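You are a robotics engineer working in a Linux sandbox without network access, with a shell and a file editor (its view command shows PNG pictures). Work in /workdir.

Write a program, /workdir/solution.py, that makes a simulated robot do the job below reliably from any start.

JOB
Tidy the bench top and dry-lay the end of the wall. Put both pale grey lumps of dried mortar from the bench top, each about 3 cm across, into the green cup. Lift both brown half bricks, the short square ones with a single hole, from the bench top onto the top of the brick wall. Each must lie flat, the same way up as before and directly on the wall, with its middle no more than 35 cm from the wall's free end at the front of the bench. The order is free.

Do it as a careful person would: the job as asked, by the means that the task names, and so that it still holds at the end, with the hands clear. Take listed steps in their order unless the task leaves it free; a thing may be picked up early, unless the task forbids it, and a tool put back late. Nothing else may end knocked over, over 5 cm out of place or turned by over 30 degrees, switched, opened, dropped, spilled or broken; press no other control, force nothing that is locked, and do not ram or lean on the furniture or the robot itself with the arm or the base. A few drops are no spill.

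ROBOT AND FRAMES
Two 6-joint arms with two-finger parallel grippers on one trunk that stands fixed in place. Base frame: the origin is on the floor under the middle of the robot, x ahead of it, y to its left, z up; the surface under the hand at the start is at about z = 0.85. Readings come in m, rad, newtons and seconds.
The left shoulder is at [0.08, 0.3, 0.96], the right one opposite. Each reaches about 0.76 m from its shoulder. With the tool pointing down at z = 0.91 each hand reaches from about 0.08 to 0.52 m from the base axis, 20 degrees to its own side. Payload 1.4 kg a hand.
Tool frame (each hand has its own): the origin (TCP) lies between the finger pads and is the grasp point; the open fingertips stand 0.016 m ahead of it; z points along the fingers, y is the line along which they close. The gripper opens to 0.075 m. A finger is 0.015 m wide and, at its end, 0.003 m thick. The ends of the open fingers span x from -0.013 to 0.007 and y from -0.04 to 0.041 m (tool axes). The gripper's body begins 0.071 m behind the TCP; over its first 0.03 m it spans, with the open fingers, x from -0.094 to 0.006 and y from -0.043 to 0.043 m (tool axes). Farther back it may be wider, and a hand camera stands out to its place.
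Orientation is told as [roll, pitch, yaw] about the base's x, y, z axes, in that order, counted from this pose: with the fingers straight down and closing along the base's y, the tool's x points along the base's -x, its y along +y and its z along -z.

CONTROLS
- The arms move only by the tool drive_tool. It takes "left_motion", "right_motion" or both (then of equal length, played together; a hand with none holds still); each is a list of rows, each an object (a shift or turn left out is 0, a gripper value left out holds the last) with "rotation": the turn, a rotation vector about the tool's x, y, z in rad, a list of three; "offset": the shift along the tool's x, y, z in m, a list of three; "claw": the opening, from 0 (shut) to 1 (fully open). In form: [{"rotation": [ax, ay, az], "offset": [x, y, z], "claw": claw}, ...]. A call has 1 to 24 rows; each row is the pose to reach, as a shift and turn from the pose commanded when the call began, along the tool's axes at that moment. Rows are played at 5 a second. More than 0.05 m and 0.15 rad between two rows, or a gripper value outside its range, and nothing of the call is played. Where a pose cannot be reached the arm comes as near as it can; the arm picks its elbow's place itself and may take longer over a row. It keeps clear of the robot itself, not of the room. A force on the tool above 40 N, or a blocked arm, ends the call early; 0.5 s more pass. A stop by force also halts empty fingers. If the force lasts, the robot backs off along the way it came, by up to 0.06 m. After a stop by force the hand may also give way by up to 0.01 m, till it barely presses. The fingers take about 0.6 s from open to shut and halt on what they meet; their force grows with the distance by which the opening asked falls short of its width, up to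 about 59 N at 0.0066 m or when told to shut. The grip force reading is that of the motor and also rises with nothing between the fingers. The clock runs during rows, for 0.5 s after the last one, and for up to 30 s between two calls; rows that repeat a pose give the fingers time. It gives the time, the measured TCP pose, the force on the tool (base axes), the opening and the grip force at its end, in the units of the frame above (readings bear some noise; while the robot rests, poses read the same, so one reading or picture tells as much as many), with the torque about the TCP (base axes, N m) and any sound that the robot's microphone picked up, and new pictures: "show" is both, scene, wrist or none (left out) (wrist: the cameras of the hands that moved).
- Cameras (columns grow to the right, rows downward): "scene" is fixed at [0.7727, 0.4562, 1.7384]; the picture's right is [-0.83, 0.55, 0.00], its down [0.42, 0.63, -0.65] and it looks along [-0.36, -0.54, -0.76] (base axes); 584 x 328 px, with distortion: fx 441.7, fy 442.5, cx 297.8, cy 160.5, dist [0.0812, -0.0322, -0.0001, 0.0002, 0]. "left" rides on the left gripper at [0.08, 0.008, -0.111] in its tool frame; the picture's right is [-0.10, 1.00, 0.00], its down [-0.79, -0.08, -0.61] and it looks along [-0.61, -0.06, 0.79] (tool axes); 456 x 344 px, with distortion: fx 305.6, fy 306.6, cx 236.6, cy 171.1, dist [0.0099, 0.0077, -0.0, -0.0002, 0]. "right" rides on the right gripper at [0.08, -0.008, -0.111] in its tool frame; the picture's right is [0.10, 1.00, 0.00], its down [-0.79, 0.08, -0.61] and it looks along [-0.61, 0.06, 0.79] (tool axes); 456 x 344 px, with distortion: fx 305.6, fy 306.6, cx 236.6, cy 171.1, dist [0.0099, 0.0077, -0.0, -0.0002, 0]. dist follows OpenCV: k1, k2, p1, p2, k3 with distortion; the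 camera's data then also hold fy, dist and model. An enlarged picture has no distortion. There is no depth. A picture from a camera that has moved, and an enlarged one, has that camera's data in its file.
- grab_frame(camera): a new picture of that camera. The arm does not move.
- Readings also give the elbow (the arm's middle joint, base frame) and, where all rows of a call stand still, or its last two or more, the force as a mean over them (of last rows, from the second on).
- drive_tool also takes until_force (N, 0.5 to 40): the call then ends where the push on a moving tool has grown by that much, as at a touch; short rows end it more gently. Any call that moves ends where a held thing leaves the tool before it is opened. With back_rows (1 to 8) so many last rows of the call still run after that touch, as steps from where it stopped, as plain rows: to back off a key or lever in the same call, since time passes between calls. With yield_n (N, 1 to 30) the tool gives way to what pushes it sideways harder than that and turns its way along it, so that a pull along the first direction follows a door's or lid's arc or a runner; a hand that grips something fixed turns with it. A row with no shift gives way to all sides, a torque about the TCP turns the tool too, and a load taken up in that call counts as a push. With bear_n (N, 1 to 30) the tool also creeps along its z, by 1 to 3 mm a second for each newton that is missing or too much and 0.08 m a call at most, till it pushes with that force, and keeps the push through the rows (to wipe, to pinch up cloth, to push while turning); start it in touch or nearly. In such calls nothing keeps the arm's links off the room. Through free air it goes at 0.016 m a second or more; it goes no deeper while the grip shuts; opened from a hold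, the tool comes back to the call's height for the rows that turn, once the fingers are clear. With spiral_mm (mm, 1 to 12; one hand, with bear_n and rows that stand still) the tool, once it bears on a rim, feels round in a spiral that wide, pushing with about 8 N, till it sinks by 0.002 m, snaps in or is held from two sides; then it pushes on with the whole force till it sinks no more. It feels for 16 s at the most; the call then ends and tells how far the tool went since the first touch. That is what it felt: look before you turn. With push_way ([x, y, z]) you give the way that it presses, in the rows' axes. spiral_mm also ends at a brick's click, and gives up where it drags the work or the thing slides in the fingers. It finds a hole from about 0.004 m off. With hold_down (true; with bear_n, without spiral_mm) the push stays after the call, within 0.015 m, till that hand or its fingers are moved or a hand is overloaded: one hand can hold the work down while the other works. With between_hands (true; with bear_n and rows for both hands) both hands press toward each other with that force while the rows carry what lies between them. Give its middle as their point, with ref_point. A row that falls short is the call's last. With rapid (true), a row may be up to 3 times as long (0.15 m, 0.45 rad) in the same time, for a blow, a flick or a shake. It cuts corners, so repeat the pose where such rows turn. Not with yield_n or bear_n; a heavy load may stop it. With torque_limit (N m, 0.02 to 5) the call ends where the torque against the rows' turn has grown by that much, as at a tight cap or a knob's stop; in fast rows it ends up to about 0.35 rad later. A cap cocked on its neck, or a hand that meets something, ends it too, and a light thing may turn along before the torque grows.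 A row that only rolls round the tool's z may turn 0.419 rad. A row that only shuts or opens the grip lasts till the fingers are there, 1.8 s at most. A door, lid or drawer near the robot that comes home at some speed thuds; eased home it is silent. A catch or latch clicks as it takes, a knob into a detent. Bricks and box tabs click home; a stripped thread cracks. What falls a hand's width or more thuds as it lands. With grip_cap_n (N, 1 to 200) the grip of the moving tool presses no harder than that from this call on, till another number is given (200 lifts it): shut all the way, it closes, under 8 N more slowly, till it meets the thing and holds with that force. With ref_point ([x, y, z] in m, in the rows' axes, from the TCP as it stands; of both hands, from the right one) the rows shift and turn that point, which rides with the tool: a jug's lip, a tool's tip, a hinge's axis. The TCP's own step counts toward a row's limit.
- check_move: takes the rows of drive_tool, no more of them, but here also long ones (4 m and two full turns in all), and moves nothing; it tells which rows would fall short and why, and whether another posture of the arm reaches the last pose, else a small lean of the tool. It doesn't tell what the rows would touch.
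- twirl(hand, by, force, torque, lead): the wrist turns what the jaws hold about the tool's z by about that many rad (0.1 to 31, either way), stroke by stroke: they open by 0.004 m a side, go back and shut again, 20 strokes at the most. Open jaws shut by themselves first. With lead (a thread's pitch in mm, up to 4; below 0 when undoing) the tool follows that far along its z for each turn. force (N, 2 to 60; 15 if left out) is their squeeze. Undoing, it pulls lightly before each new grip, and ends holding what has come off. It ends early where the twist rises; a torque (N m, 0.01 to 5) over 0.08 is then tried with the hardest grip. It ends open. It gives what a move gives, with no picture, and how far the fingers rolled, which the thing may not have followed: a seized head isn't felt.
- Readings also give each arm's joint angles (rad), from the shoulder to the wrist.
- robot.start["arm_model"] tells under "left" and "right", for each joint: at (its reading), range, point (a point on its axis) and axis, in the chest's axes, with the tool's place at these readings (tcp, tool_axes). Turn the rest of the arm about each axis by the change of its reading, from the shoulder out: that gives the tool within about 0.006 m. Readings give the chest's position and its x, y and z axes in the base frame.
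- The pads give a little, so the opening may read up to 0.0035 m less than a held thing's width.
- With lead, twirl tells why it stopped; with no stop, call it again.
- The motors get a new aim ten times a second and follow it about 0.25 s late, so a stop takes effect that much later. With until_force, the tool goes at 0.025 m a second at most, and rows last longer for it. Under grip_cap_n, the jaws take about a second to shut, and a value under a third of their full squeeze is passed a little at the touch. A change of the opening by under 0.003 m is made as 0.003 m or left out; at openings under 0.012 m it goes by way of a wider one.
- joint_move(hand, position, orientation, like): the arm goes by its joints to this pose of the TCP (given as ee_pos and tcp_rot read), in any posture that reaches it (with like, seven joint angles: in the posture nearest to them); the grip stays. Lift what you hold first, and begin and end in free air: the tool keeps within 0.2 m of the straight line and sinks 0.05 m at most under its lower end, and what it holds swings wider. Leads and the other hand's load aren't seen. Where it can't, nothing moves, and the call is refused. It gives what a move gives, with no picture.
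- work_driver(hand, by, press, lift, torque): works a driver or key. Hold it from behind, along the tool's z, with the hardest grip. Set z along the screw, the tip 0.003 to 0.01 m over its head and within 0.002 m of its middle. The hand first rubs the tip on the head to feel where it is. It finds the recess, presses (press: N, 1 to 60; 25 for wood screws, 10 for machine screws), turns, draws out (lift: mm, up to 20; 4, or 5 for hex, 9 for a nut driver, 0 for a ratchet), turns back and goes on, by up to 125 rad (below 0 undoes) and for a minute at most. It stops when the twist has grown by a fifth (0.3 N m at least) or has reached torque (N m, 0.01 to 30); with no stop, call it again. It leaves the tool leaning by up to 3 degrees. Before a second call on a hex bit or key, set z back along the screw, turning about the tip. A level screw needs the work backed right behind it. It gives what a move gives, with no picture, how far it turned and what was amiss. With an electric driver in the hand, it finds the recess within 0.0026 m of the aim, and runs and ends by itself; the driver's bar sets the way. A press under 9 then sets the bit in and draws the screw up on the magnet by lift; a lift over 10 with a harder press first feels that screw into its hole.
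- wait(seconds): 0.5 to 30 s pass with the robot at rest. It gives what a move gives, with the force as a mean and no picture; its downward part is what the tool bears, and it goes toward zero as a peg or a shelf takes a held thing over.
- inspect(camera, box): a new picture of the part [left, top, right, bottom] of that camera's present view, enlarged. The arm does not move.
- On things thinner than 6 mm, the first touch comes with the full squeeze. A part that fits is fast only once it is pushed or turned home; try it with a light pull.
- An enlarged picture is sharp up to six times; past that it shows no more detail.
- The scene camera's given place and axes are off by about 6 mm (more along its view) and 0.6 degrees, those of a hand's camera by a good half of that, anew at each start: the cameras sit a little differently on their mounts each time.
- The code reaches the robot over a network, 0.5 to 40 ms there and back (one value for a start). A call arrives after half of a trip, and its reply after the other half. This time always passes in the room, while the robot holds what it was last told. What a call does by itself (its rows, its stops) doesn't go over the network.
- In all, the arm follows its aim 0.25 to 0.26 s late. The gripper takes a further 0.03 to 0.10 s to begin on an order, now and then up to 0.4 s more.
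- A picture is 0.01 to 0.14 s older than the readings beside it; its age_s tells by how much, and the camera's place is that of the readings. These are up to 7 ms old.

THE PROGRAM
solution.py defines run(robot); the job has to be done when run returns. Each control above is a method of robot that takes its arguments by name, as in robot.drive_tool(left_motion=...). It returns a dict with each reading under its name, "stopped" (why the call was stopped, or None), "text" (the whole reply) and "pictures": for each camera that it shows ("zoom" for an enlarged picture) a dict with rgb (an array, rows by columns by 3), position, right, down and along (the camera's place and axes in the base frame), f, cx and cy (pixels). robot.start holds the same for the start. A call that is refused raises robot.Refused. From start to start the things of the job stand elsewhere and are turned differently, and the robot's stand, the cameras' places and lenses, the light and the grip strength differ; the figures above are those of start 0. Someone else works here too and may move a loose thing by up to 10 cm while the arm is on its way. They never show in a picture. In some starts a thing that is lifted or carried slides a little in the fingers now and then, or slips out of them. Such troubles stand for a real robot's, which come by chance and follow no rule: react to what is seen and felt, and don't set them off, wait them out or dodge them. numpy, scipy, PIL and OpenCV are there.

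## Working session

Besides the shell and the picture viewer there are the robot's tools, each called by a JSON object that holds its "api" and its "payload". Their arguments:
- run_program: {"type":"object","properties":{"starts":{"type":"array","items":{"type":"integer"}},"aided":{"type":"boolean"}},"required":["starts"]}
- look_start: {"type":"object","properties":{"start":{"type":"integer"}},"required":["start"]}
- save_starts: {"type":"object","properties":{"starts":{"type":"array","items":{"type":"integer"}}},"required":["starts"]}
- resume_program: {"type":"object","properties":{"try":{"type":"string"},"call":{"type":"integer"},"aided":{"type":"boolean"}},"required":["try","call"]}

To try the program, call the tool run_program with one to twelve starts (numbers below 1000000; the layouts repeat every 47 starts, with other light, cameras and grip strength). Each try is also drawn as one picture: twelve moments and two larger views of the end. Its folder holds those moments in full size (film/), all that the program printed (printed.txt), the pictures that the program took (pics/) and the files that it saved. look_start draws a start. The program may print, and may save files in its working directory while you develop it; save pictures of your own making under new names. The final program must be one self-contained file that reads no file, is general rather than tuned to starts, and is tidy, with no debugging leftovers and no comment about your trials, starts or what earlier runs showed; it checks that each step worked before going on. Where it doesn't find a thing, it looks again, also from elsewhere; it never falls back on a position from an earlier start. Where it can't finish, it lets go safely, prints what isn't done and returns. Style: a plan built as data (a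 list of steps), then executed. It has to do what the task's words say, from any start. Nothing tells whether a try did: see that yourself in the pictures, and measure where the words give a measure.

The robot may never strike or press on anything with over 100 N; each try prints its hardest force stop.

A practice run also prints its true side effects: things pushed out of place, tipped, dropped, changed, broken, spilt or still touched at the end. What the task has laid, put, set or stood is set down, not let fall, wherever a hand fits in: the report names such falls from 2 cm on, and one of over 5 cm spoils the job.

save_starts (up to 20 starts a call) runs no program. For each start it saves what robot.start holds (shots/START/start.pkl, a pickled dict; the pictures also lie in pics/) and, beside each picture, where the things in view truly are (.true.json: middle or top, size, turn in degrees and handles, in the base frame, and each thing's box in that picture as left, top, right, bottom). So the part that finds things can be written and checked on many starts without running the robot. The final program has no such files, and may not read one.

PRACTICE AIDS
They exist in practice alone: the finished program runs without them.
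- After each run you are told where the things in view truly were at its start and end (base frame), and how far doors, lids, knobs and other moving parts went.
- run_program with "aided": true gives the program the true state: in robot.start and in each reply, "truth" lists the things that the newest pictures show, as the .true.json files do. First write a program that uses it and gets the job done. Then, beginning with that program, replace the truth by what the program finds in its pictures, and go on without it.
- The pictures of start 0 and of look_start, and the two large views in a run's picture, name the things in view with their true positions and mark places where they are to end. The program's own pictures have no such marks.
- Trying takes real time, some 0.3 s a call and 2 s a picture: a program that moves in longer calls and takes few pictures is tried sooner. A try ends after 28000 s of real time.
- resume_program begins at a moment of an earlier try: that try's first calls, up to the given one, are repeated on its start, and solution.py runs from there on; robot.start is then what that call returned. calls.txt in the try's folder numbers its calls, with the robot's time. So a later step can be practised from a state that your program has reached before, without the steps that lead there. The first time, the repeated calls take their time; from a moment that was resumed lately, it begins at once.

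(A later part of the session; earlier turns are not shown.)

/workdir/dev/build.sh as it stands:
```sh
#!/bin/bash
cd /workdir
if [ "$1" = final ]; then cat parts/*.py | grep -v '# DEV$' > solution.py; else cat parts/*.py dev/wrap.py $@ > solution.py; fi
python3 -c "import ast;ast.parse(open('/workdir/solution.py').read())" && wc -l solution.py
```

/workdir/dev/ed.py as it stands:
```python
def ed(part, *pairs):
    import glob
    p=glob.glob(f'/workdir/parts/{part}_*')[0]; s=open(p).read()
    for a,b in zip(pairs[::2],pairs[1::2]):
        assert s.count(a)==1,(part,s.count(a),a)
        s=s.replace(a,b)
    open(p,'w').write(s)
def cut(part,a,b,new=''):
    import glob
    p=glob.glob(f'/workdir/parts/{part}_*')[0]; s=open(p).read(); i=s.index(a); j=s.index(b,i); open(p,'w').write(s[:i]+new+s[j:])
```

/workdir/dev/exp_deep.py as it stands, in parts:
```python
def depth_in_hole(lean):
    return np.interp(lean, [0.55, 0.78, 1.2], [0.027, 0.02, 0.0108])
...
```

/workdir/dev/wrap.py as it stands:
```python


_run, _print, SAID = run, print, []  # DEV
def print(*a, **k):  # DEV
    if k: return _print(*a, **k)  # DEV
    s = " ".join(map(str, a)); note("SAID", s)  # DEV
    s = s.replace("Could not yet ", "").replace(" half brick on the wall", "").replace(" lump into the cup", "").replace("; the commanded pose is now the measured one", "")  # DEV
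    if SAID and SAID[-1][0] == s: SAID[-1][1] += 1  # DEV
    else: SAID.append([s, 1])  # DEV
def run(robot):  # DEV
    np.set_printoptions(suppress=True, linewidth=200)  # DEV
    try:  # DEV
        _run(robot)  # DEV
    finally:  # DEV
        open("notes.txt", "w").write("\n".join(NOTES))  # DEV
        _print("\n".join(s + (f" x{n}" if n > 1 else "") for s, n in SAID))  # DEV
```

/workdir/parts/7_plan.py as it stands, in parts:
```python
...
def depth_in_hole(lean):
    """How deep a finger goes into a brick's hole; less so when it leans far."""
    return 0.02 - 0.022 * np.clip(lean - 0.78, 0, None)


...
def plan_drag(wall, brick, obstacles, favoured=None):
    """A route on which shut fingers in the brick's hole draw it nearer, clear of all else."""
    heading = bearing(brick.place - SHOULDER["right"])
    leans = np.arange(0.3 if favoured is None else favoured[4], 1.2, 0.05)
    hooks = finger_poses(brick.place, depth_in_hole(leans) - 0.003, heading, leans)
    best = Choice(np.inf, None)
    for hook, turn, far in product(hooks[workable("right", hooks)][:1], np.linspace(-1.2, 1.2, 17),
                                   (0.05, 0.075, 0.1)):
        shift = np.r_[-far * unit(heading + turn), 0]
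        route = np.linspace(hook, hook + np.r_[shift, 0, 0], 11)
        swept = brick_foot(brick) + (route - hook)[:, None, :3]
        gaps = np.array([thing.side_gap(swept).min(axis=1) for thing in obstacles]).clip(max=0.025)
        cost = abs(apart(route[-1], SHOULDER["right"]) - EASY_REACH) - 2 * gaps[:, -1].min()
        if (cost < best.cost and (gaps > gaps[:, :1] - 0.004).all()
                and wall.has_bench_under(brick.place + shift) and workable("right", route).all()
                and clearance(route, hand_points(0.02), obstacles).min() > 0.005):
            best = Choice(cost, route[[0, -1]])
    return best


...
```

```bash
cd /workdir/dev && python3 - <<'E'
from ed import *
ed(7,'''    return 0.02 - 0.022 * np.clip(lean - 0.78, 0, None)''','''    return np.interp(lean, [0.58, 0.8, 1.2], [0.026, 0.02, 0.011])''',
'''depth_in_hole(leans) - 0.003''','''depth_in_hole(leans).clip(max=0.02) - 0.003''')
E
cd .. && dev/build.sh
```

```text
1439 solution.py
```

{"api": "run_program", "payload": {"starts": [115,116,117,118,119,120,121,122,123,141,142,143]}}

```text
start 115: the program ran to its end; ended at 480 s after 338 calls; force stops 0; side effects: none; picture: runs/033_start115/film.png
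truly, at the start (base frame, m): mortar dropping middle [0.383, 0.043, 0.86], turned -65.0 degrees; mixing cup middle [0.474, 0.247, 0.893], turned -74.0 degrees; mortar dropping middle [0.432, 0.095, 0.858], turned 148.0 degrees; half brick middle [0.526, -0.195, 0.878], turned -56.0 degrees; brick wall top top [0.5, -0.391, 0.894], turned -90.0 degrees; half brick middle [0.513, -0.046, 0.878], turned 99.0 degrees; mortared block middle [0.665, 0.301, 0.887], turned -88.0 degrees; concrete block middle [0.665, 0.046, 0.878], turned -87.0 degrees; face brick middle [0.665, 0.556, 0.878], turned -94.0 degrees
truly, at the end (base frame, m): mortar dropping middle [0.45, 0.246, 0.864], turned -135.0 degrees; mixing cup middle [0.474, 0.247, 0.893], turned -74.0 degrees; mortar dropping middle [0.483, 0.248, 0.862], turned 153.0 degrees; half brick middle [0.514, -0.401, 0.922], turned -91.0 degrees; half brick middle [0.402, -0.399, 0.922], turned 90.0 degrees
lay the other: the hand's camera does not show the half brick x3
lay the other: the finger did not go into the hole
lay the other: stopped in row 8 (right hand): the arm was blocked
lay the other: the hand's camera does not show the half brick
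The job is done.

start 116: the program ran to its end; ended at 243 s after 171 calls; force stops 0; side effects: none; picture: runs/033_start116/film.png
truly, at the start (base frame, m): mortar dropping middle [0.399, -0.06, 0.86], turned -178.0 degrees; mixing cup middle [0.485, 0.31, 0.893], turned 7.0 degrees; mortar dropping middle [0.527, 0.178, 0.858], turned -94.0 degrees; half brick middle [0.509, -0.275, 0.878], turned 95.0 degrees; brick wall top top [0.5, -0.441, 0.894], turned -90.0 degrees; half brick middle [0.558, -0.046, 0.878], turned 142.0 degrees; mortared block middle [0.694, 0.285, 0.887], turned -88.0 degrees; concrete block middle [0.694, 0.03, 0.878], turned -87.0 degrees
truly, at the end (base frame, m): mortar dropping middle [0.484, 0.311, 0.864], turned -168.0 degrees; mixing cup middle [0.485, 0.31, 0.893], turned 8.0 degrees; mortar dropping middle [0.49, 0.314, 0.879], turned -129.0 degrees; half brick middle [0.486, -0.435, 0.922], turned 94.0 degrees; half brick middle [0.365, -0.437, 0.922], turned 93.0 degrees
truly, parts that move: emergency stop slides from 0 (shut) to 8 (open) mm: 0 at the start, 0 to 0 on the way, 0 at the end
The job is done.

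start 117: the simulator could not run this start; take another

start 118: the program ran to its end; ended at 303 s after 214 calls; force stops 0; side effects: none; picture: runs/033_start118/film.png
truly, at the start (base frame, m): mortar dropping middle [0.543, 0.129, 0.86], turned -94.0 degrees; mixing cup middle [0.567, 0.261, 0.893], turned -3.0 degrees; mortar dropping middle [0.483, 0.179, 0.858], turned -10.0 degrees; half brick middle [0.57, -0.227, 0.878], turned -161.0 degrees; brick wall top top [0.65, -0.391, 0.894], turned -90.0 degrees; half brick middle [0.586, 0.003, 0.878], turned 121.0 degrees; mortared block middle [0.73, 0.335, 0.887], turned -88.0 degrees; concrete block middle [0.73, 0.08, 0.878], turned -87.0 degrees; face brick middle [0.73, 0.59, 0.878], turned -94.0 degrees
truly, at the end (base frame, m): mortar dropping middle [0.575, 0.262, 0.864], turned -47.0 degrees; mixing cup middle [0.56, 0.262, 0.893], turned -12.0 degrees; mortar dropping middle [0.541, 0.257, 0.86], turned -131.0 degrees; half brick middle [0.635, -0.389, 0.922], turned 180.0 degrees; half brick middle [0.514, -0.387, 0.922], turned 90.0 degrees
The job is done.

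start 119: the program ran to its end; ended at 293 s after 214 calls; force stops 0; side effects: none; picture: runs/033_start119/film.png
truly, at the start (base frame, m): mortar dropping middle [0.487, -0.068, 0.86], turned 22.0 degrees; mixing cup middle [0.552, 0.325, 0.893], turned -92.0 degrees; mortar dropping middle [0.576, 0.106, 0.858], turned -108.0 degrees; half brick middle [0.655, -0.196, 0.878], turned -53.0 degrees; brick wall top top [0.65, -0.391, 0.894], turned -90.0 degrees; half brick middle [0.603, -0.041, 0.878], turned -107.0 degrees; mortared block middle [0.739, 0.335, 0.887], turned -88.0 degrees; concrete block middle [0.739, 0.08, 0.878], turned -87.0 degrees
truly, at the end (base frame, m): mortar dropping middle [0.551, 0.333, 0.864], turned 33.0 degrees; mixing cup middle [0.552, 0.325, 0.893], turned -92.0 degrees; mortar dropping middle [0.549, 0.302, 0.86], turned 1.0 degrees; half brick middle [0.633, -0.387, 0.922], turned -88.0 degrees; half brick middle [0.509, -0.389, 0.922], turned -178.0 degrees
The job is done.

start 120: the program ran to its end; ended at 328 s after 224 calls; force stops 0; side effects: none; picture: runs/033_start120/film.png
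truly, at the start (base frame, m): mortar dropping middle [0.471, 0.005, 0.86], turned -87.0 degrees; mixing cup middle [0.509, 0.228, 0.893], turned 177.0 degrees; mortar dropping middle [0.581, 0.128, 0.858], turned 118.0 degrees; half brick middle [0.593, -0.149, 0.878], turned 73.0 degrees; brick wall top top [0.65, -0.391, 0.894], turned -90.0 degrees; half brick middle [0.613, 0.022, 0.878], turned 175.0 degrees; mortared block middle [0.733, 0.335, 0.887], turned -88.0 degrees
truly, at the end (base frame, m): mortar dropping middle [0.509, 0.227, 0.864], turned -37.0 degrees; mixing cup middle [0.509, 0.228, 0.893], turned 178.0 degrees; half brick middle [0.601, -0.39, 0.922], turned 92.0 degrees; brick wall top top [0.65, -0.391, 0.894], turned -90.0 degrees; half brick middle [0.485, -0.391, 0.922], turned 92.0 degrees
The job is done.

start 121: the program ran to its end; ended at 339 s after 242 calls; force stops 0; side effects: none; picture: runs/033_start121/film.png
truly, at the start (base frame, m): mortar dropping middle [0.389, -0.1, 0.86], turned 13.0 degrees; mixing cup middle [0.393, 0.137, 0.893], turned 69.0 degrees; mortar dropping middle [0.491, 0.069, 0.858], turned 158.0 degrees; half brick middle [0.517, -0.214, 0.878], turned -133.0 degrees; brick wall top top [0.5, -0.391, 0.894], turned -90.0 degrees; half brick middle [0.506, -0.049, 0.878], turned 5.0 degrees; face brick middle [0.665, 0.545, 0.878], turned -94.0 degrees; concrete block middle [0.665, 0.035, 0.878], turned -87.0 degrees
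truly, at the end (base frame, m): mortar dropping middle [0.391, 0.136, 0.864], turned -10.0 degrees; mixing cup middle [0.394, 0.136, 0.893], turned 68.0 degrees; mortar dropping middle [0.418, 0.116, 0.865], turned -74.0 degrees; half brick middle [0.36, -0.398, 0.922], turned -176.0 degrees; half brick middle [0.478, -0.39, 0.922], turned 3.0 degrees
lay one: stopped in row 2 (right hand): the held thing left the tool
lay one: the fingers closed to 39 mm, which is no proper hold
lay one: it is no longer where it was mapped
The job is done.

start 122: the program ran to its end; ended at 344 s after 244 calls; force stops 0; side effects: none; picture: runs/033_start122/film.png
truly, at the start (base frame, m): mortar dropping middle [0.416, -0.064, 0.86], turned -120.0 degrees; mixing cup middle [0.554, 0.268, 0.893], turned -176.0 degrees; mortar dropping middle [0.507, 0.171, 0.858], turned -178.0 degrees; half brick middle [0.497, -0.187, 0.878], turned -166.0 degrees; brick wall top top [0.55, -0.391, 0.894], turned -90.0 degrees; half brick middle [0.511, -0.059, 0.878], turned 81.0 degrees; mortared block middle [0.715, 0.304, 0.887], turned -88.0 degrees; concrete block middle [0.715, 0.049, 0.878], turned -87.0 degrees; face brick middle [0.715, 0.559, 0.878], turned -94.0 degrees
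truly, at the end (base frame, m): mortar dropping middle [0.562, 0.271, 0.864], turned -33.0 degrees; mixing cup middle [0.553, 0.268, 0.893], turned -175.0 degrees; mortar dropping middle [0.542, 0.251, 0.862], turned 103.0 degrees; half brick middle [0.532, -0.381, 0.922], turned -175.0 degrees; half brick middle [0.411, -0.382, 0.922], turned 4.0 degrees
lay one: it is no longer where it was mapped
put the other: the fingers closed to 19 mm, which is no proper hold
The job is done.

start 123: the program ran to its end; ended at 245 s after 171 calls; force stops 0; side effects: none; picture: runs/033_start123/film.png
truly, at the start (base frame, m): mortar dropping middle [0.464, 0.141, 0.86], turned -177.0 degrees; mixing cup middle [0.397, 0.244, 0.893], turned -21.0 degrees; mortar dropping middle [0.519, 0.07, 0.858], turned 167.0 degrees; half brick middle [0.528, -0.155, 0.878], turned -171.0 degrees; brick wall top top [0.5, -0.391, 0.894], turned -90.0 degrees; half brick middle [0.396, -0.073, 0.878], turned -15.0 degrees; mortared block middle [0.631, 0.335, 0.887], turned -88.0 degrees; concrete block middle [0.631, 0.08, 0.878], turned -87.0 degrees; face brick middle [0.631, 0.59, 0.878], turned -94.0 degrees; jointing iron middle [0.741, 0.657, 0.864], turned 88.0 degrees; brick trowel middle [0.842, 0.116, 0.883], turned -22.0 degrees
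truly, at the end (base frame, m): mortar dropping middle [0.369, 0.244, 0.864], turned 61.0 degrees; mixing cup middle [0.397, 0.244, 0.893], turned -21.0 degrees; mortar dropping middle [0.406, 0.245, 0.862], turned 164.0 degrees; half brick middle [0.482, -0.388, 0.922], turned -180.0 degrees; half brick middle [0.367, -0.39, 0.922], turned -89.0 degrees
The job is done.

start 141: the program ran to its end; ended at 337 s after 237 calls; force stops 0; side effects: none; picture: runs/033_start141/film.png
truly, at the start (base frame, m): mortar dropping middle [0.504, -0.114, 0.86], turned -133.0 degrees; mixing cup middle [0.512, 0.122, 0.893], turned -149.0 degrees; mortar dropping middle [0.452, 0.011, 0.858], turned -155.0 degrees; half brick middle [0.557, -0.311, 0.878], turned -81.0 degrees; brick wall top top [0.5, -0.491, 0.894], turned -90.0 degrees; half brick middle [0.596, -0.13, 0.878], turned -90.0 degrees; mortared block middle [0.711, 0.235, 0.887], turned -88.0 degrees; face brick middle [0.711, 0.49, 0.878], turned -94.0 degrees; concrete block middle [0.711, -0.02, 0.878], turned -87.0 degrees
truly, at the end (base frame, m): mortar dropping middle [0.482, 0.13, 0.866], turned -109.0 degrees; mixing cup middle [0.511, 0.123, 0.893], turned -151.0 degrees; mortar dropping middle [0.515, 0.122, 0.862], turned -157.0 degrees; half brick middle [0.485, -0.487, 0.922], turned -92.0 degrees; half brick middle [0.366, -0.49, 0.922], turned -92.0 degrees
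lay the other: it is no longer where it was mapped
lay the other: stopped in row 6 (right hand): the held thing left the tool
The job is done.

start 142: the program ran to its end; ended at 296 s after 207 calls; force stops 0; side effects: none; picture: runs/033_start142/film.png
truly, at the start (base frame, m): mortar dropping middle [0.332, 0.078, 0.86], turned 121.0 degrees; mixing cup middle [0.42, 0.222, 0.893], turned 170.0 degrees; mortar dropping middle [0.444, 0.038, 0.858], turned 65.0 degrees; half brick middle [0.46, -0.254, 0.878], turned -74.0 degrees; brick wall top top [0.5, -0.441, 0.894], turned -90.0 degrees; half brick middle [0.421, -0.085, 0.878], turned -90.0 degrees; mortared block middle [0.625, 0.285, 0.887], turned -88.0 degrees; face brick middle [0.625, 0.54, 0.878], turned -94.0 degrees; concrete block middle [0.625, 0.03, 0.878], turned -87.0 degrees; jointing iron middle [0.735, 0.607, 0.864], turned 88.0 degrees; brick trowel middle [0.836, 0.066, 0.883], turned -22.0 degrees
truly, at the end (base frame, m): mortar dropping middle [0.42, 0.221, 0.864], turned 161.0 degrees; mixing cup middle [0.423, 0.221, 0.893], turned 167.0 degrees; mortar dropping middle [0.423, 0.242, 0.865], turned -20.0 degrees; half brick middle [0.48, -0.438, 0.922], turned -87.0 degrees; brick wall top top [0.5, -0.441, 0.894], turned -90.0 degrees; half brick middle [0.36, -0.44, 0.922], turned -87.0 degrees
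lay one: stopped in row 5 (right hand): the held thing left the tool
lay the other: it is no longer where it was mapped
The job is done.

start 143: the program ran to its end; ended at 273 s after 195 calls; force stops 0; side effects: none; picture: runs/033_start143/film.png
truly, at the start (base frame, m): mortar dropping middle [0.524, 0.039, 0.86], turned -80.0 degrees; mixing cup middle [0.482, 0.157, 0.893], turned -88.0 degrees; mortar dropping middle [0.582, 0.0, 0.858], turned 176.0 degrees; half brick middle [0.596, -0.319, 0.878], turned -52.0 degrees; brick wall top top [0.55, -0.491, 0.894], turned -90.0 degrees; half brick middle [0.575, -0.126, 0.878], turned 4.0 degrees
truly, at the end (base frame, m): mortar dropping middle [0.484, 0.144, 0.868], turned 29.0 degrees; mixing cup middle [0.482, 0.157, 0.893], turned -88.0 degrees; mortar dropping middle [0.467, 0.16, 0.862], turned 157.0 degrees; half brick middle [0.529, -0.487, 0.922], turned -87.0 degrees; brick wall top top [0.55, -0.491, 0.894], turned -90.0 degrees; half brick middle [0.412, -0.488, 0.922], turned 2.0 degrees
The job is done.
```

```bash
cd /workdir && grep -n "wall fit\|confirm" runs/033_start120/notes.txt runs/033_start115/notes.txt | cut -c1-160; awk '/lay the other/{f=1} /put one/{f=0} f' runs/033_start115/notes.txt | grep -v "SAID\|^look" | cut -c1-150 | head -88
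```

```text
runs/033_start120/notes.txt:4:wall fit [ 0.4628 -0.3937  0.894   0.0055 -0.    ] -0.9067 20
runs/033_start120/notes.txt:8:wall fit [ 0.4342 -0.391   0.8818 -0.0331 -0.0995] -0.6178 60
runs/033_start120/notes.txt:12:wall fit [ 0.4668 -0.3921  0.8892 -0.0546 -0.0176] -0.8043 53
runs/033_start120/notes.txt:54:confirm [ 0.1748 -0.0003] -0.0014 0.0175
runs/033_start120/notes.txt:127:confirm [ 0.0583 -0.0008] -0.0017 0.0349
runs/033_start115/notes.txt:4:wall fit [ 0.2847 -0.3899  0.894   0.0094 -0.0001] -0.8218 19
runs/033_start115/notes.txt:8:wall fit [ 0.3124 -0.3974  0.9183  0.0201 -0.0303] -0.6338 47
runs/033_start115/notes.txt:12:wall fit [ 0.3173 -0.4085  0.9035  0.0218 -0.0996] -0.8449 47
runs/033_start115/notes.txt:56:confirm [0.1784 0.0023] 0.0149 0.0175
runs/033_start115/notes.txt:273:confirm [0.0633 0.0006] 0.0073 0.0349
===== lay the other half brick on the wall
survey {'bricks': [[0.527, -0.063, 0.907]], 'lumps': [[0.447, 0.073, 0.859], [0.4, 0.022, 0.859]], 'cups': [[0.488, 0.222, 0.935]], 'blocks': [[0.68, 
    right 3 goal [ 0.24 -0.28  1.    0.1   0.2 ] miss [ 1.  0.  0. -2. -5.] w 0.0528 F [0.7, -0.5, 0.7]  
    right 15 goal [ 0.4646 -0.0946  1.      0.4698  0.3   ] miss [ 2. -2.  3. -9. 12.] w 0.0528 F [-10.5, -5.6, -5.9]  
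mount [-0.0017 -0.0016  0.0036] 0.5385
!!!!! the hand's camera does not show the half brick
    right 15 goal [ 0.24 -0.28  1.    0.1   0.2 ] miss [ 1. -0.  1.  5.  0.] w 0.0528 F [2.5, 1.2, 1.7]  
===== lay the other half brick on the wall
survey {'bricks': [[0.527, -0.063, 0.907]], 'lumps': [[0.447, 0.073, 0.859], [0.4, 0.022, 0.859]], 'cups': [[0.488, 0.222, 0.935]], 'blocks': [[0.68, 
    right 3 goal [ 0.24 -0.28  1.    0.1   0.2 ] miss [ 1. -0.  1.  5.  0.] w 0.0528 F [3.0, 1.8, 1.9]  
    right 16 goal [ 0.4576 -0.0713  1.      0.1197  0.3   ] miss [ 2.  1. -0. -1. 13.] w 0.0528 F [-8.9, -6.9, -6.2]  
mount [-0.0017 -0.0016  0.0036] 0.5385
spotted [ 0.5191 -0.0229  0.934 ] 0.1396 mapped [ 0.5271 -0.0629  0.907 ]
    right 8 goal [0.5019 0.005  0.9701 0.1396 0.6   ] miss [ -1.  -1. -10.   7. -21.] w 0.0528 F [9.8, 7.6, 2.7]  
    right 2 goal [0.5019 0.005  0.9701 0.1396 0.6   ] miss [-0. -1. -3. -2. -5.] w 0.0528 F [1.4, 0.3, -2.0]  
mount [-0.0017 -0.0016  0.0036] 0.5385
!!!!! the hand's camera does not show the half brick
    right 20 goal [ 0.24 -0.28  1.    0.1   0.2 ] miss [2. 0. 0. 1. 2.] w 0.0528 F [1.9, 1.3, 1.8]  
===== lay the other half brick on the wall
survey {'bricks': [[0.557, 0.022, 0.907]], 'lumps': [[0.448, 0.072, 0.859], [0.4, 0.022, 0.859]], 'cups': [[0.488, 0.222, 0.935]], 'blocks': [[0.68, 0
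    right 3 goal [ 0.24 -0.28  1.    0.1   0.2 ] miss [1. 1. 0. 3. 1.] w 0.0065 F [1.5, -1.0, 1.8]  
    right 17 goal [ 0.4814 -0.0268  1.      0.5751  0.45  ] miss [ -1.  -4.   2. -10.   2.] w 0.0065 F [-8.8, -6.7, -5.4]  
mount [-0.0017 -0.0016  0.0036] 0.5385
!!!!! the hand's camera does not show the half brick
    right 17 goal [ 0.24 -0.28  1.    0.1   0.2 ] miss [1. 1. 1. 1. 1.] w 0.0065 F [1.5, 0.0, -0.2]  
===== lay the other half brick on the wall
survey {'bricks': [[0.557, 0.022, 0.907]], 'lumps': [[0.447, 0.073, 0.859], [0.4, 0.022, 0.859]], 'cups': [[0.488, 0.222, 0.935]], 'blocks': [[0.68, 0
    right 3 goal [ 0.24 -0.28  1.    0.1   0.2 ] miss [1. 0. 2. 1. 2.] w 0.0065 F [1.4, 1.5, 1.6]  
    right 18 goal [ 0.4595 -0.0002  1.      0.2251  0.5   ] miss [-1. -1.  5.  5.  8.] w 0.0065 F [-6.0, -5.1, -3.4]  
mount [-0.0017 -0.0016  0.0036] 0.5385
spotted [0.5457 0.0675 0.9335] 0.2094 mapped [0.557  0.0221 0.907 ]
    right 9 goal [0.5341 0.0588 0.9773 0.6478 0.75  ] miss [ -1.   2.  -9.   3. -15.] w 0.0065 F [1.6, 0.3, 0.0]  
    right 2 goal [0.5341 0.0588 0.9773 0.6478 0.75  ] miss [0. 1. 1. 0. 0.] w 0.0065 F [-1.8, -0.9, -1.5]  
mount [-0.0017 -0.0016  0.0036] 0.5385
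spotted [0.5456 0.0624 0.9301] 0.2443 mapped [0.557  0.0221 0.907 ]
    right 2 goal [0.5436 0.0609 0.9739 0.6411 0.75  ] miss [-1. -1. 16. -2. 30.] w 0.0065 F [-4.4, -3.2, -1.3]  
    right 2 goal [0.5436 0.0609 0.9739 0.6411 0.75  ] miss [ 1.  0.  0. -1.  4.] w 0.0065 F [-4.6, -2.9, -0.4]  
mount [-0.0017 -0.0016  0.0036] 0.5385
spotted [0.547  0.0633 0.9288] 0.2443 mapped [0.557  0.0221 0.907 ]
    right 4 goal [0.5405 0.0585 0.9546 0.641  0.75  ] miss [  1.   0. -15.   0. -30.] w 0.0065 F [6.8, 6.6, 1.3]  
    right 2 goal [0.5405 0.0585 0.9546 0.641  0.75  ] miss [ 0. -1. -4.  1. -8.] w 0.0065 F [7.1, 5.1, 1.5]  
    right 2 goal [0.5405 0.0585 0.9546 0.641  0.75  ] miss [-0. -1.  0.  1.  4.] w 0.0065 F [5.7, 5.2, 1.6]  
    right 9 goal [0.5449 0.0618 0.9276 0.641  0.75  ] miss [-4. -3. 11.  1. 10.] w 0.0065 F [-5.2, -5.1, -1.6]  
    right 2 goal [0.5449 0.0618 0.9276 0.641  0.75  ] miss [-3. -2. 10.  1.  6.] w 0.0065 F [-9.3, -5.3, 1.0]  
    right 2 goal [0.5449 0.0618 0.9276 0.641  0.75  ] miss [-2. -2.  9.  1. -5.] w 0.0065 F [-10.0, -7.3, 2.2]  
    right 2 goal [0.5449 0.0618 0.9276 0.641  0.75  ] miss [-2. -1.  9. -2. -5.] w 0.0065 F [-0.1, 0.7, 11.1]  
    right 2 goal [0.5449 0.0618 0.9276 0.641  0.75  ] miss [-2. -1.  8. -2.  1.] w 0.0065 F [0.0, -1.2, 12.7]  
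    right 5 goal [0.5461 0.0626 0.9546 0.641  0.75  ] miss [ 2.  0.  4. -4.  6.] w 0.0065 F [-7.7, -5.7, -2.7]  
    right 2 goal [0.5461 0.0626 0.9546 0.641  0.75  ] miss [ -1.  -2. -11.  -2. -20.] w 0.0065 F [-6.1, -4.0, -1.9]  
    right 2 goal [0.5461 0.0626 0.9546 0.641  0.75  ] miss [ 0.  0. -1.  0. -3.] w 0.0065 F [-1.7, -0.7, -1.9]  
    right 9 goal [0.5506 0.066  0.9276 0.641  0.75  ] miss [-5. -3. 13.  0. -5.] w 0.0065 F [-7.9, -6.1, 0.1]  
    right 2 goal [0.5506 0.066  0.9276 0.641  0.75  ] miss [-4. -4. 12.  0. -5.] w 0.0065 F [-5.5, -4.0, 6.0]  
    right 2 goal [0.5506 0.066  0.9276 0.641  0.75  ] miss [-3. -3. 11.  0. -7.] w 0.0065 F [-15.2, -11.0, 5.4]  
    right 2 goal [0.5506 0.066  0.9276 0.641  0.75  ] miss [-4. -1. 11.  1. -8.] w 0.0065 F [-5.9, -3.9, 9.6]  
    right 2 goal [0.5506 0.066  0.9276 0.641  0.75  ] miss [-4. -2.  9. -2. -3.] w 0.0065 F [-12.5, -8.5, 9.5]  
    right 6 goal [0.5357 0.0549 0.9546 0.641  0.75  ] miss [ -0.   1. -16.  -1. -35.] w 0.0065 F [10.6, 7.4, 0.8]  
    right 2 goal [0.5357 0.0549 0.9546 0.641  0.75  ] miss [ 2. -1. -3. -1. -3.] w 0.0065 F [7.0, 6.0, 1.4]  
    right 2 goal [0.5357 0.0549 0.9546 0.641  0.75  ] miss [ 1. -0.  3. -1.  6.] w 0.0065 F [10.4, 8.6, 2.9]  
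    right 2 goal [0.5357 0.0549 0.9546 0.641  0.75  ] miss [-2. -1. -3.  1. -3.] w 0.0065 F [-1.2, -0.8, -2.2]  
    right 2 goal [0.5357 0.0549 0.9546 0.641  0.75  ] miss [ 1.  1. 10.  1. 19.] w 0.0065 F [-4.3, -3.5, -1.6]  
    right 9 goal [0.5401 0.0582 0.9276 0.641  0.75  ] miss [ 0.  1. 15.  3. 23.] w 0.0065 F [-6.5, -3.7, -1.6]  
    right 2 goal [0.5401 0.0582 0.9276 0.641  0.75  ] miss [ 1.  1.  9. -1. 13.] w 0.0065 F [-4.2, -3.1, 3.0]  
    right 2 goal [0.5401 0.0582 0.9276 0.641  0.75  ] miss [ 1.  0.  8. -1. 13.] w 0.0065 F [-2.5, -0.9, 4.4]  
    right 2 goal [0.5401 0.0582 0.9276 0.641  0.75  ] miss [ 1.  1.  8. -2. 13.] w 0.0065 F [0.9, 0.9, 8.1]  
    right 2 goal [0.5401 0.0582 0.9276 0.641  0.75  ] miss [ 1.  1.  7.  0. 11.] w 0.0065 F [-0.6, -0.2, 10.0]  
!!!!! the finger did not go into the hole
    right 23 goal [ 0.24 -0.28  1.    0.1   0.2 ] miss [ 3. -1. -1.  1. -6.] w 0.0065 F [0.8, 0.8, 0.4]  
===== lay the other half brick on the wall
survey {'bricks': [[0.557, 0.022, 0.907]], 'lumps': [[0.447, 0.073, 0.859], [0.4, 0.022, 0.859]], 'cups': [[0.488, 0.222, 0.935]], 'blocks': [[0.68, 0
    right 3 goal [ 0.24 -0.28  1.    0.1   0.2 ] miss [1. 0. 0. 3. 1.] w 0.075 F [-0.7, 0.5, 0.3]  
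    right 10 goal [ 0.3  -0.15  1.1   0.4   0.3 ] miss [ 9.  3.  2. -4. 47.] w 0.075 F [-1.7, -1.9, -5.0]  
mount [-0.0017 -0.0016  0.0036] 0.8966
    right 10 goal [ 0.24 -0.28  1.    0.1   0.2 ] miss [-0. -1.  0.  5. -3.] w 0.075 F [2.3, 1.5, 2.0]  
survey {'bricks': [[0.557, 0.022, 0.907]], 'lumps': [[0.447, 0.073, 0.859], [0.4, 0.022, 0.859], [0.477, 0.156, 0.859]], 'cups': [[0.488, 0.222, 0.935
    left 3 goal [0.17 0.47 1.   1.   0.2 ] miss [-1. -0.  0.  0. -5.] w 0.075 F [0.8, 0.5, -0.1]  
    left 19 goal [ 0.3   0.15  1.1  -0.3   0.3 ] miss [ 1.  2. -0. 12.  2.] w 0.075 F [-3.1, 2.4, -4.0]  
mount [0.0006 0.0012 0.0003] 0.5636
    left 19 goal [0.17 0.47 1.   1.   0.2 ] miss [-1. -1.  0. -2. -1.] w 0.075 F [1.2, -0.9, 0.7]  
survey {'bricks': [[0.557, 0.022, 0.907]], 'lumps': [[0.447, 0.073, 0.859], [0.4, 0.022, 0.859], [0.477, 0.156, 0.859]], 'cups': [[0.488, 0.222, 0.935
    right 3 goal [ 0.24 -0.28  1.    0.1   0.2 ] miss [-0. -1.  0.  3. -3.] w 0.075 F [0.1, 0.4, 0.0]  
    right 10 goal [ 0.3  -0.38  1.1  -0.1   0.3 ] miss [ 8. -3.  1.  7. 42.] w 0.075 F [-1.2, 0.9, -3.9]  
mount [-0.0017 -0.0012  0.0036] 1.1958
    right 10 goal [ 0.24 -0.28  1.    0.1   0.2 ] miss [-1. -0. -1. -7. -3.] w 0.075 F [2.7, -0.4, 2.1]  
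survey {'bricks': [[0.557, 0.022, 0.907]], 'lumps': [[0.447, 0.073, 0.859], [0.4, 0.022, 0.859], [0.477, 0.156, 0.859]], 'cups': [[0.488, 0.222, 0.935
    left 3 goal [0.17 0.47 1.   1.   0.2 ] miss [-1. -1.  0. -2. -1.] w 0.075 F [-0.1, -1.5, 1.1]  
    left 17 goal [0.3 0.3 1.1 0.  0.2] miss [ 1.  1. -2.  5. 93.] w 0.075 F [0.2, -0.8, -0.5]  
mount [0.0006 0.0012 0.0003] 1.1095
    left 17 goal [0.17 0.47 1.   1.   0.2 ] miss [ 10.  -1. -11.  17.  51.] w 0.075 F [0.2, -1.4, 1.4]  
```

```bash
cd /workdir && grep -v "SAID\|^look\|^mount" runs/033_start115/notes.txt | grep -B14 -A16 '!!!!! stopped' | cut -c1-150; echo; grep -v "SAID\|^look\|^mount" runs/033_start121/notes.txt | grep -B4 -A26 '!!!!! stopped' | cut -c1-150;
```

```text
    right 9 goal [0.5316 0.0972 0.9248 0.0873 0.9   ] miss [ -1.   3.  18. -40.  29.] w 0.053 F [-4.1, -4.2, 0.0]  
    right 2 goal [0.5316 0.0972 0.9248 0.0873 0.9   ] miss [ -1.   2.   9. -15.  13.] w 0.053 F [-6.3, -3.8, 0.8]  
    right 2 goal [0.5316 0.0972 0.9248 0.0873 0.9   ] miss [-0.  2.  8. -3.  8.] w 0.053 F [-8.4, -7.2, 1.3]  
    right 2 goal [0.5316 0.0972 0.9248 0.0873 0.9   ] miss [-0.  2.  8.  9.  7.] w 0.053 F [-5.7, -2.8, 5.5]  
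    right 2 goal [0.5316 0.0972 0.9248 0.0873 0.9   ] miss [-0.  2.  7. -0. 15.] w 0.053 F [0.0, 4.3, 8.0]  
    right 5 goal [0.5311 0.0971 0.9518 0.0873 0.9   ] miss [-2. -0. -9. 20. -8.] w 0.053 F [8.3, 9.1, 1.5]  
    right 2 goal [0.5311 0.0971 0.9518 0.0873 0.9   ] miss [-0.  1. -1.  9. -1.] w 0.053 F [-3.8, -5.0, -1.7]  
    right 9 goal [0.5386 0.0978 0.9248 0.0873 0.9   ] miss [ -7.  -0.   2.  16. -13.] w 0.053 F [-2.7, -1.4, 0.3]  
    right 2 goal [0.5386 0.0978 0.9248 0.0873 0.9   ] miss [ -6.  -1.   2.  19. -15.] w 0.053 F [-10.7, -7.5, 0.6]  
    right 2 goal [0.5386 0.0978 0.9248 0.0873 0.9   ] miss [ -5.  -1.   1.  16. -12.] w 0.053 F [-10.7, -7.7, 1.2]  
    right 2 goal [0.5386 0.0978 0.9248 0.0873 0.9   ] miss [-3. -0.  1. 11. -8.] w 0.053 F [-15.4, -10.6, 0.1]  
    right 2 goal [0.5386 0.0978 0.9248 0.0873 0.9   ] miss [-2.  0.  0. 11. -8.] w 0.053 F [-5.5, 0.5, 3.9]  
    right 3 goal [0.5386 0.0978 0.9248 0.0873 0.9   ] miss [  3.  -2.   1. -16.  -5.] w 0.03 F [-4.5, -2.2, 5.1]  
    right 8 goal [0.5386 0.0978 0.9248 0.0873 0.9   ] miss [ 14.   6.   4. -89.  28.] w 0.0298 F [10.2, 11.2, 2.5] stopped in row 8 (right hand): the 
!!!!! stopped in row 8 (right hand): the arm was blocked; the commanded pose is now the measured one
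    right 9 goal [0.5386 0.0978 0.9548 0.0873 0.9   ] miss [-11.  -8. -23.  45. -92.] w 0.0298 F [-11.8, -13.8, -6.7]  
    right 7 goal [0.5386 0.0978 0.9208 0.0873 0.9   ] miss [ -9.  -8.   7.  16. -31.] w 0.0298 F [2.3, 4.4, 5.4]  
    right 8 goal [0.5386 0.0978 0.9208 0.0873 0.9   ] miss [-14.  -7.   1.   9. -20.] w 0.0298 F [-10.5, -7.9, 6.3]  
    right 8 goal [0.525  0.0911 0.9216 0.096  0.88  ] miss [ -3.  -2.  -1. -28.   1.] w 0.0298 F [-2.1, -2.0, 6.5]  
    right 3 goal [0.525  0.0911 0.9216 0.096  0.88  ] miss [-4.  1. -4. -2.  1.] w 0.0526 F [3.0, 4.4, 6.1]  
    right 24 goal [ 0.24 -0.28  1.    0.1   0.2 ] miss [   8.   -6.   36.   33. -139.] w 0.0528 F [1.6, 1.8, -0.2]  
    right 1 goal [ 0.24 -0.28  1.    0.1   0.2 ] miss [   8.   -6.   36.   33. -139.] w 0.0528 F [1.5, 0.9, 1.4]  
===== lay the other half brick on the wall
survey {'bricks': [[0.539, 0.008, 0.907]], 'lumps': [[0.4, 0.022, 0.859], [0.442, 0.077, 0.859]], 'cups': [[0.488, 0.222, 0.935]], 'blocks': [[0.68, 0
    right 3 goal [ 0.24 -0.28  1.    0.1   0.2 ] miss [ 1.  0.  1.  3. -3.] w 0.0528 F [2.1, 1.6, 1.9]  
    right 17 goal [ 0.4631 -0.0405  1.      0.5719  0.4   ] miss [-1. -4. -4. -7. -9.] w 0.0528 F [-3.7, -1.6, -2.6]  
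!!!!! the hand's camera does not show the half brick
    right 17 goal [ 0.24 -0.28  1.    0.1   0.2 ] miss [3. 0. 1. 0. 1.] w 0.0528 F [2.5, 1.5, 1.5]  
===== lay the other half brick on the wall
survey {'bricks': [[0.539, 0.008, 0.907]], 'lumps': [[0.4, 0.022, 0.859], [0.442, 0.077, 0.859]], 'cups': [[0.488, 0.222, 0.935]], 'blocks': [[0.68, 0
    right 3 goal [ 0.24 -0.28  1.    0.1   0.2 ] miss [ 2. -0.  1.  0.  1.] w 0.0528 F [1.7, 1.1, 1.4]  

    right 8 goal [ 0.4931 -0.1916  0.8895  0.733   0.4   ] miss [ 0. -1.  4. -9. 10.] w 0.0304 F [1.2, -2.5, 3.8]  
    right 12 goal [ 0.4931 -0.1916  0.9496  0.733   0.4   ] miss [ -2.   6. -25.  -9. -20.] w 0.03 F [-4.4, -0.4, -10.2]  
    right 2 goal [ 0.4931 -0.1916  0.9496  0.733   0.4   ] miss [ -1.   3. -16.  -7. -23.] w 0.03 F [0.4, 0.0, -9.8]  
    right 2 goal [ 0.4931 -0.1916  0.9496  0.733   0.4   ] miss [ 18.   4.  40.  47. 117.] w 0.0 F [-0.9, -0.3, -1.1] stopped in row 2 (right hand): t
!!!!! stopped in row 2 (right hand): the held thing left the tool; the commanded pose is now the measured one
    right 15 goal [ 0.24 -0.28  1.    0.1   0.2 ] miss [2. 0. 0. 3. 5.] w 0.0 F [-1.3, 1.7, -2.6]  
===== lay one half brick on the wall
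survey {'bricks': [[0.501, -0.048, 0.907], [0.493, -0.194, 0.907]], 'lumps': [[0.383, -0.099, 0.859], [0.486, 0.07, 0.859]], 'cups': [[0.386, 0.137, 0
    right 3 goal [ 0.24 -0.28  1.    0.1   0.2 ] miss [2. 0. 0. 5. 3.] w 0.0532 F [2.1, 0.1, 1.7]  
    right 13 goal [ 0.4542 -0.2033  1.      0.2405  0.15  ] miss [  1.  -2.   3. -10.   9.] w 0.0532 F [-5.9, -2.9, -2.4]  
spotted [ 0.4998 -0.197   0.8996] 0.6807 mapped [ 0.4931 -0.1938  0.907 ]
    right 12 goal [ 0.4684 -0.1838  0.9357  0.6807  0.4   ] miss [ 2.  0.  1. -6. -1.] w 0.0532 F [3.8, 0.1, 1.3]  
spotted [ 0.4997 -0.1939  0.898 ] 0.6807 mapped [ 0.4931 -0.1938  0.907 ]
    right 3 goal [ 0.4777 -0.1731  0.9341  0.6807  0.4   ] miss [-1. -2.  1. -4.  2.] w 0.0532 F [-4.9, -1.3, -1.4]  
spotted [ 0.499  -0.1926  0.8982] 0.6807 mapped [ 0.4931 -0.1938  0.907 ]
    right 4 goal [ 0.475  -0.1734  0.9163  0.6807  0.4   ] miss [ 1.  0.  6. -2. 10.] w 0.0532 F [1.7, -0.1, 2.7]  
    right 2 goal [ 0.475  -0.1734  0.9163  0.6807  0.4   ] miss [ 1. -0.  1.  1.  3.] w 0.0532 F [-0.2, -0.1, 1.5]  
    right 8 goal [ 0.477  -0.1718  0.8893  0.6807  0.4   ] miss [-2. -2.  3.  1.  1.] w 0.0532 F [-1.3, -2.0, 2.7]  
    right 2 goal [ 0.477  -0.1718  0.8893  0.6807  0.4   ] miss [-2. -2.  2.  1.  1.] w 0.0532 F [-6.5, -2.3, 3.5]  
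    right 2 goal [ 0.477  -0.1718  0.8893  0.6807  0.4   ] miss [-2. -1.  2. -9. -5.] w 0.0532 F [-7.5, -2.2, 4.3]  
    right 2 goal [ 0.477  -0.1718  0.8893  0.6807  0.4   ] miss [-2. -1.  2. -8. -7.] w 0.0528 F [-8.6, -3.4, 4.7]  
    right 2 goal [ 0.477  -0.1718  0.8893  0.6807  0.4   ] miss [ -2.  -1.   2.  -7. -11.] w 0.0528 F [-10.5, -3.0, 7.3]  
    right 3 goal [ 0.477  -0.1718  0.8893  0.6807  0.4   ] miss [  1.  -4.   2.  -3. -11.] w 0.0388 F [-4.2, -3.5, 8.2]  
    right 3 goal [ 0.477  -0.1718  0.8893  0.6807  0.4   ] miss [ -3.   0.   2.   1. -19.] w 0.0524 F [-7.3, -2.2, 8.3]  
!!!!! the fingers closed to 39 mm, which is no proper hold
    right 18 goal [ 0.24 -0.28  1.    0.1   0.2 ] miss [3. 2. 1. 6. 2.] w 0.0528 F [2.0, 1.3, 1.0]  
===== lay one half brick on the wall
survey {'bricks': [[0.501, -0.048, 0.907], [0.494, -0.194, 0.907]], 'lumps': [[0.383, -0.099, 0.859], [0.486, 0.07, 0.859]], 'cups': [[0.386, 0.137, 0
    right 3 goal [ 0.24 -0.28  1.    0.1   0.2 ] miss [2. 1. 0. 3. 1.] w 0.0528 F [1.0, 1.6, 1.0]  
    right 15 goal [ 0.4485 -0.0774  1.      0.5204  0.25  ] miss [-1. -3.  3. -9. 10.] w 0.0528 F [-5.2, -4.1, -4.2]  
spotted [ 0.5073 -0.0517  0.9005] 0.0349 mapped [ 0.5005 -0.0475  0.907 ]
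```

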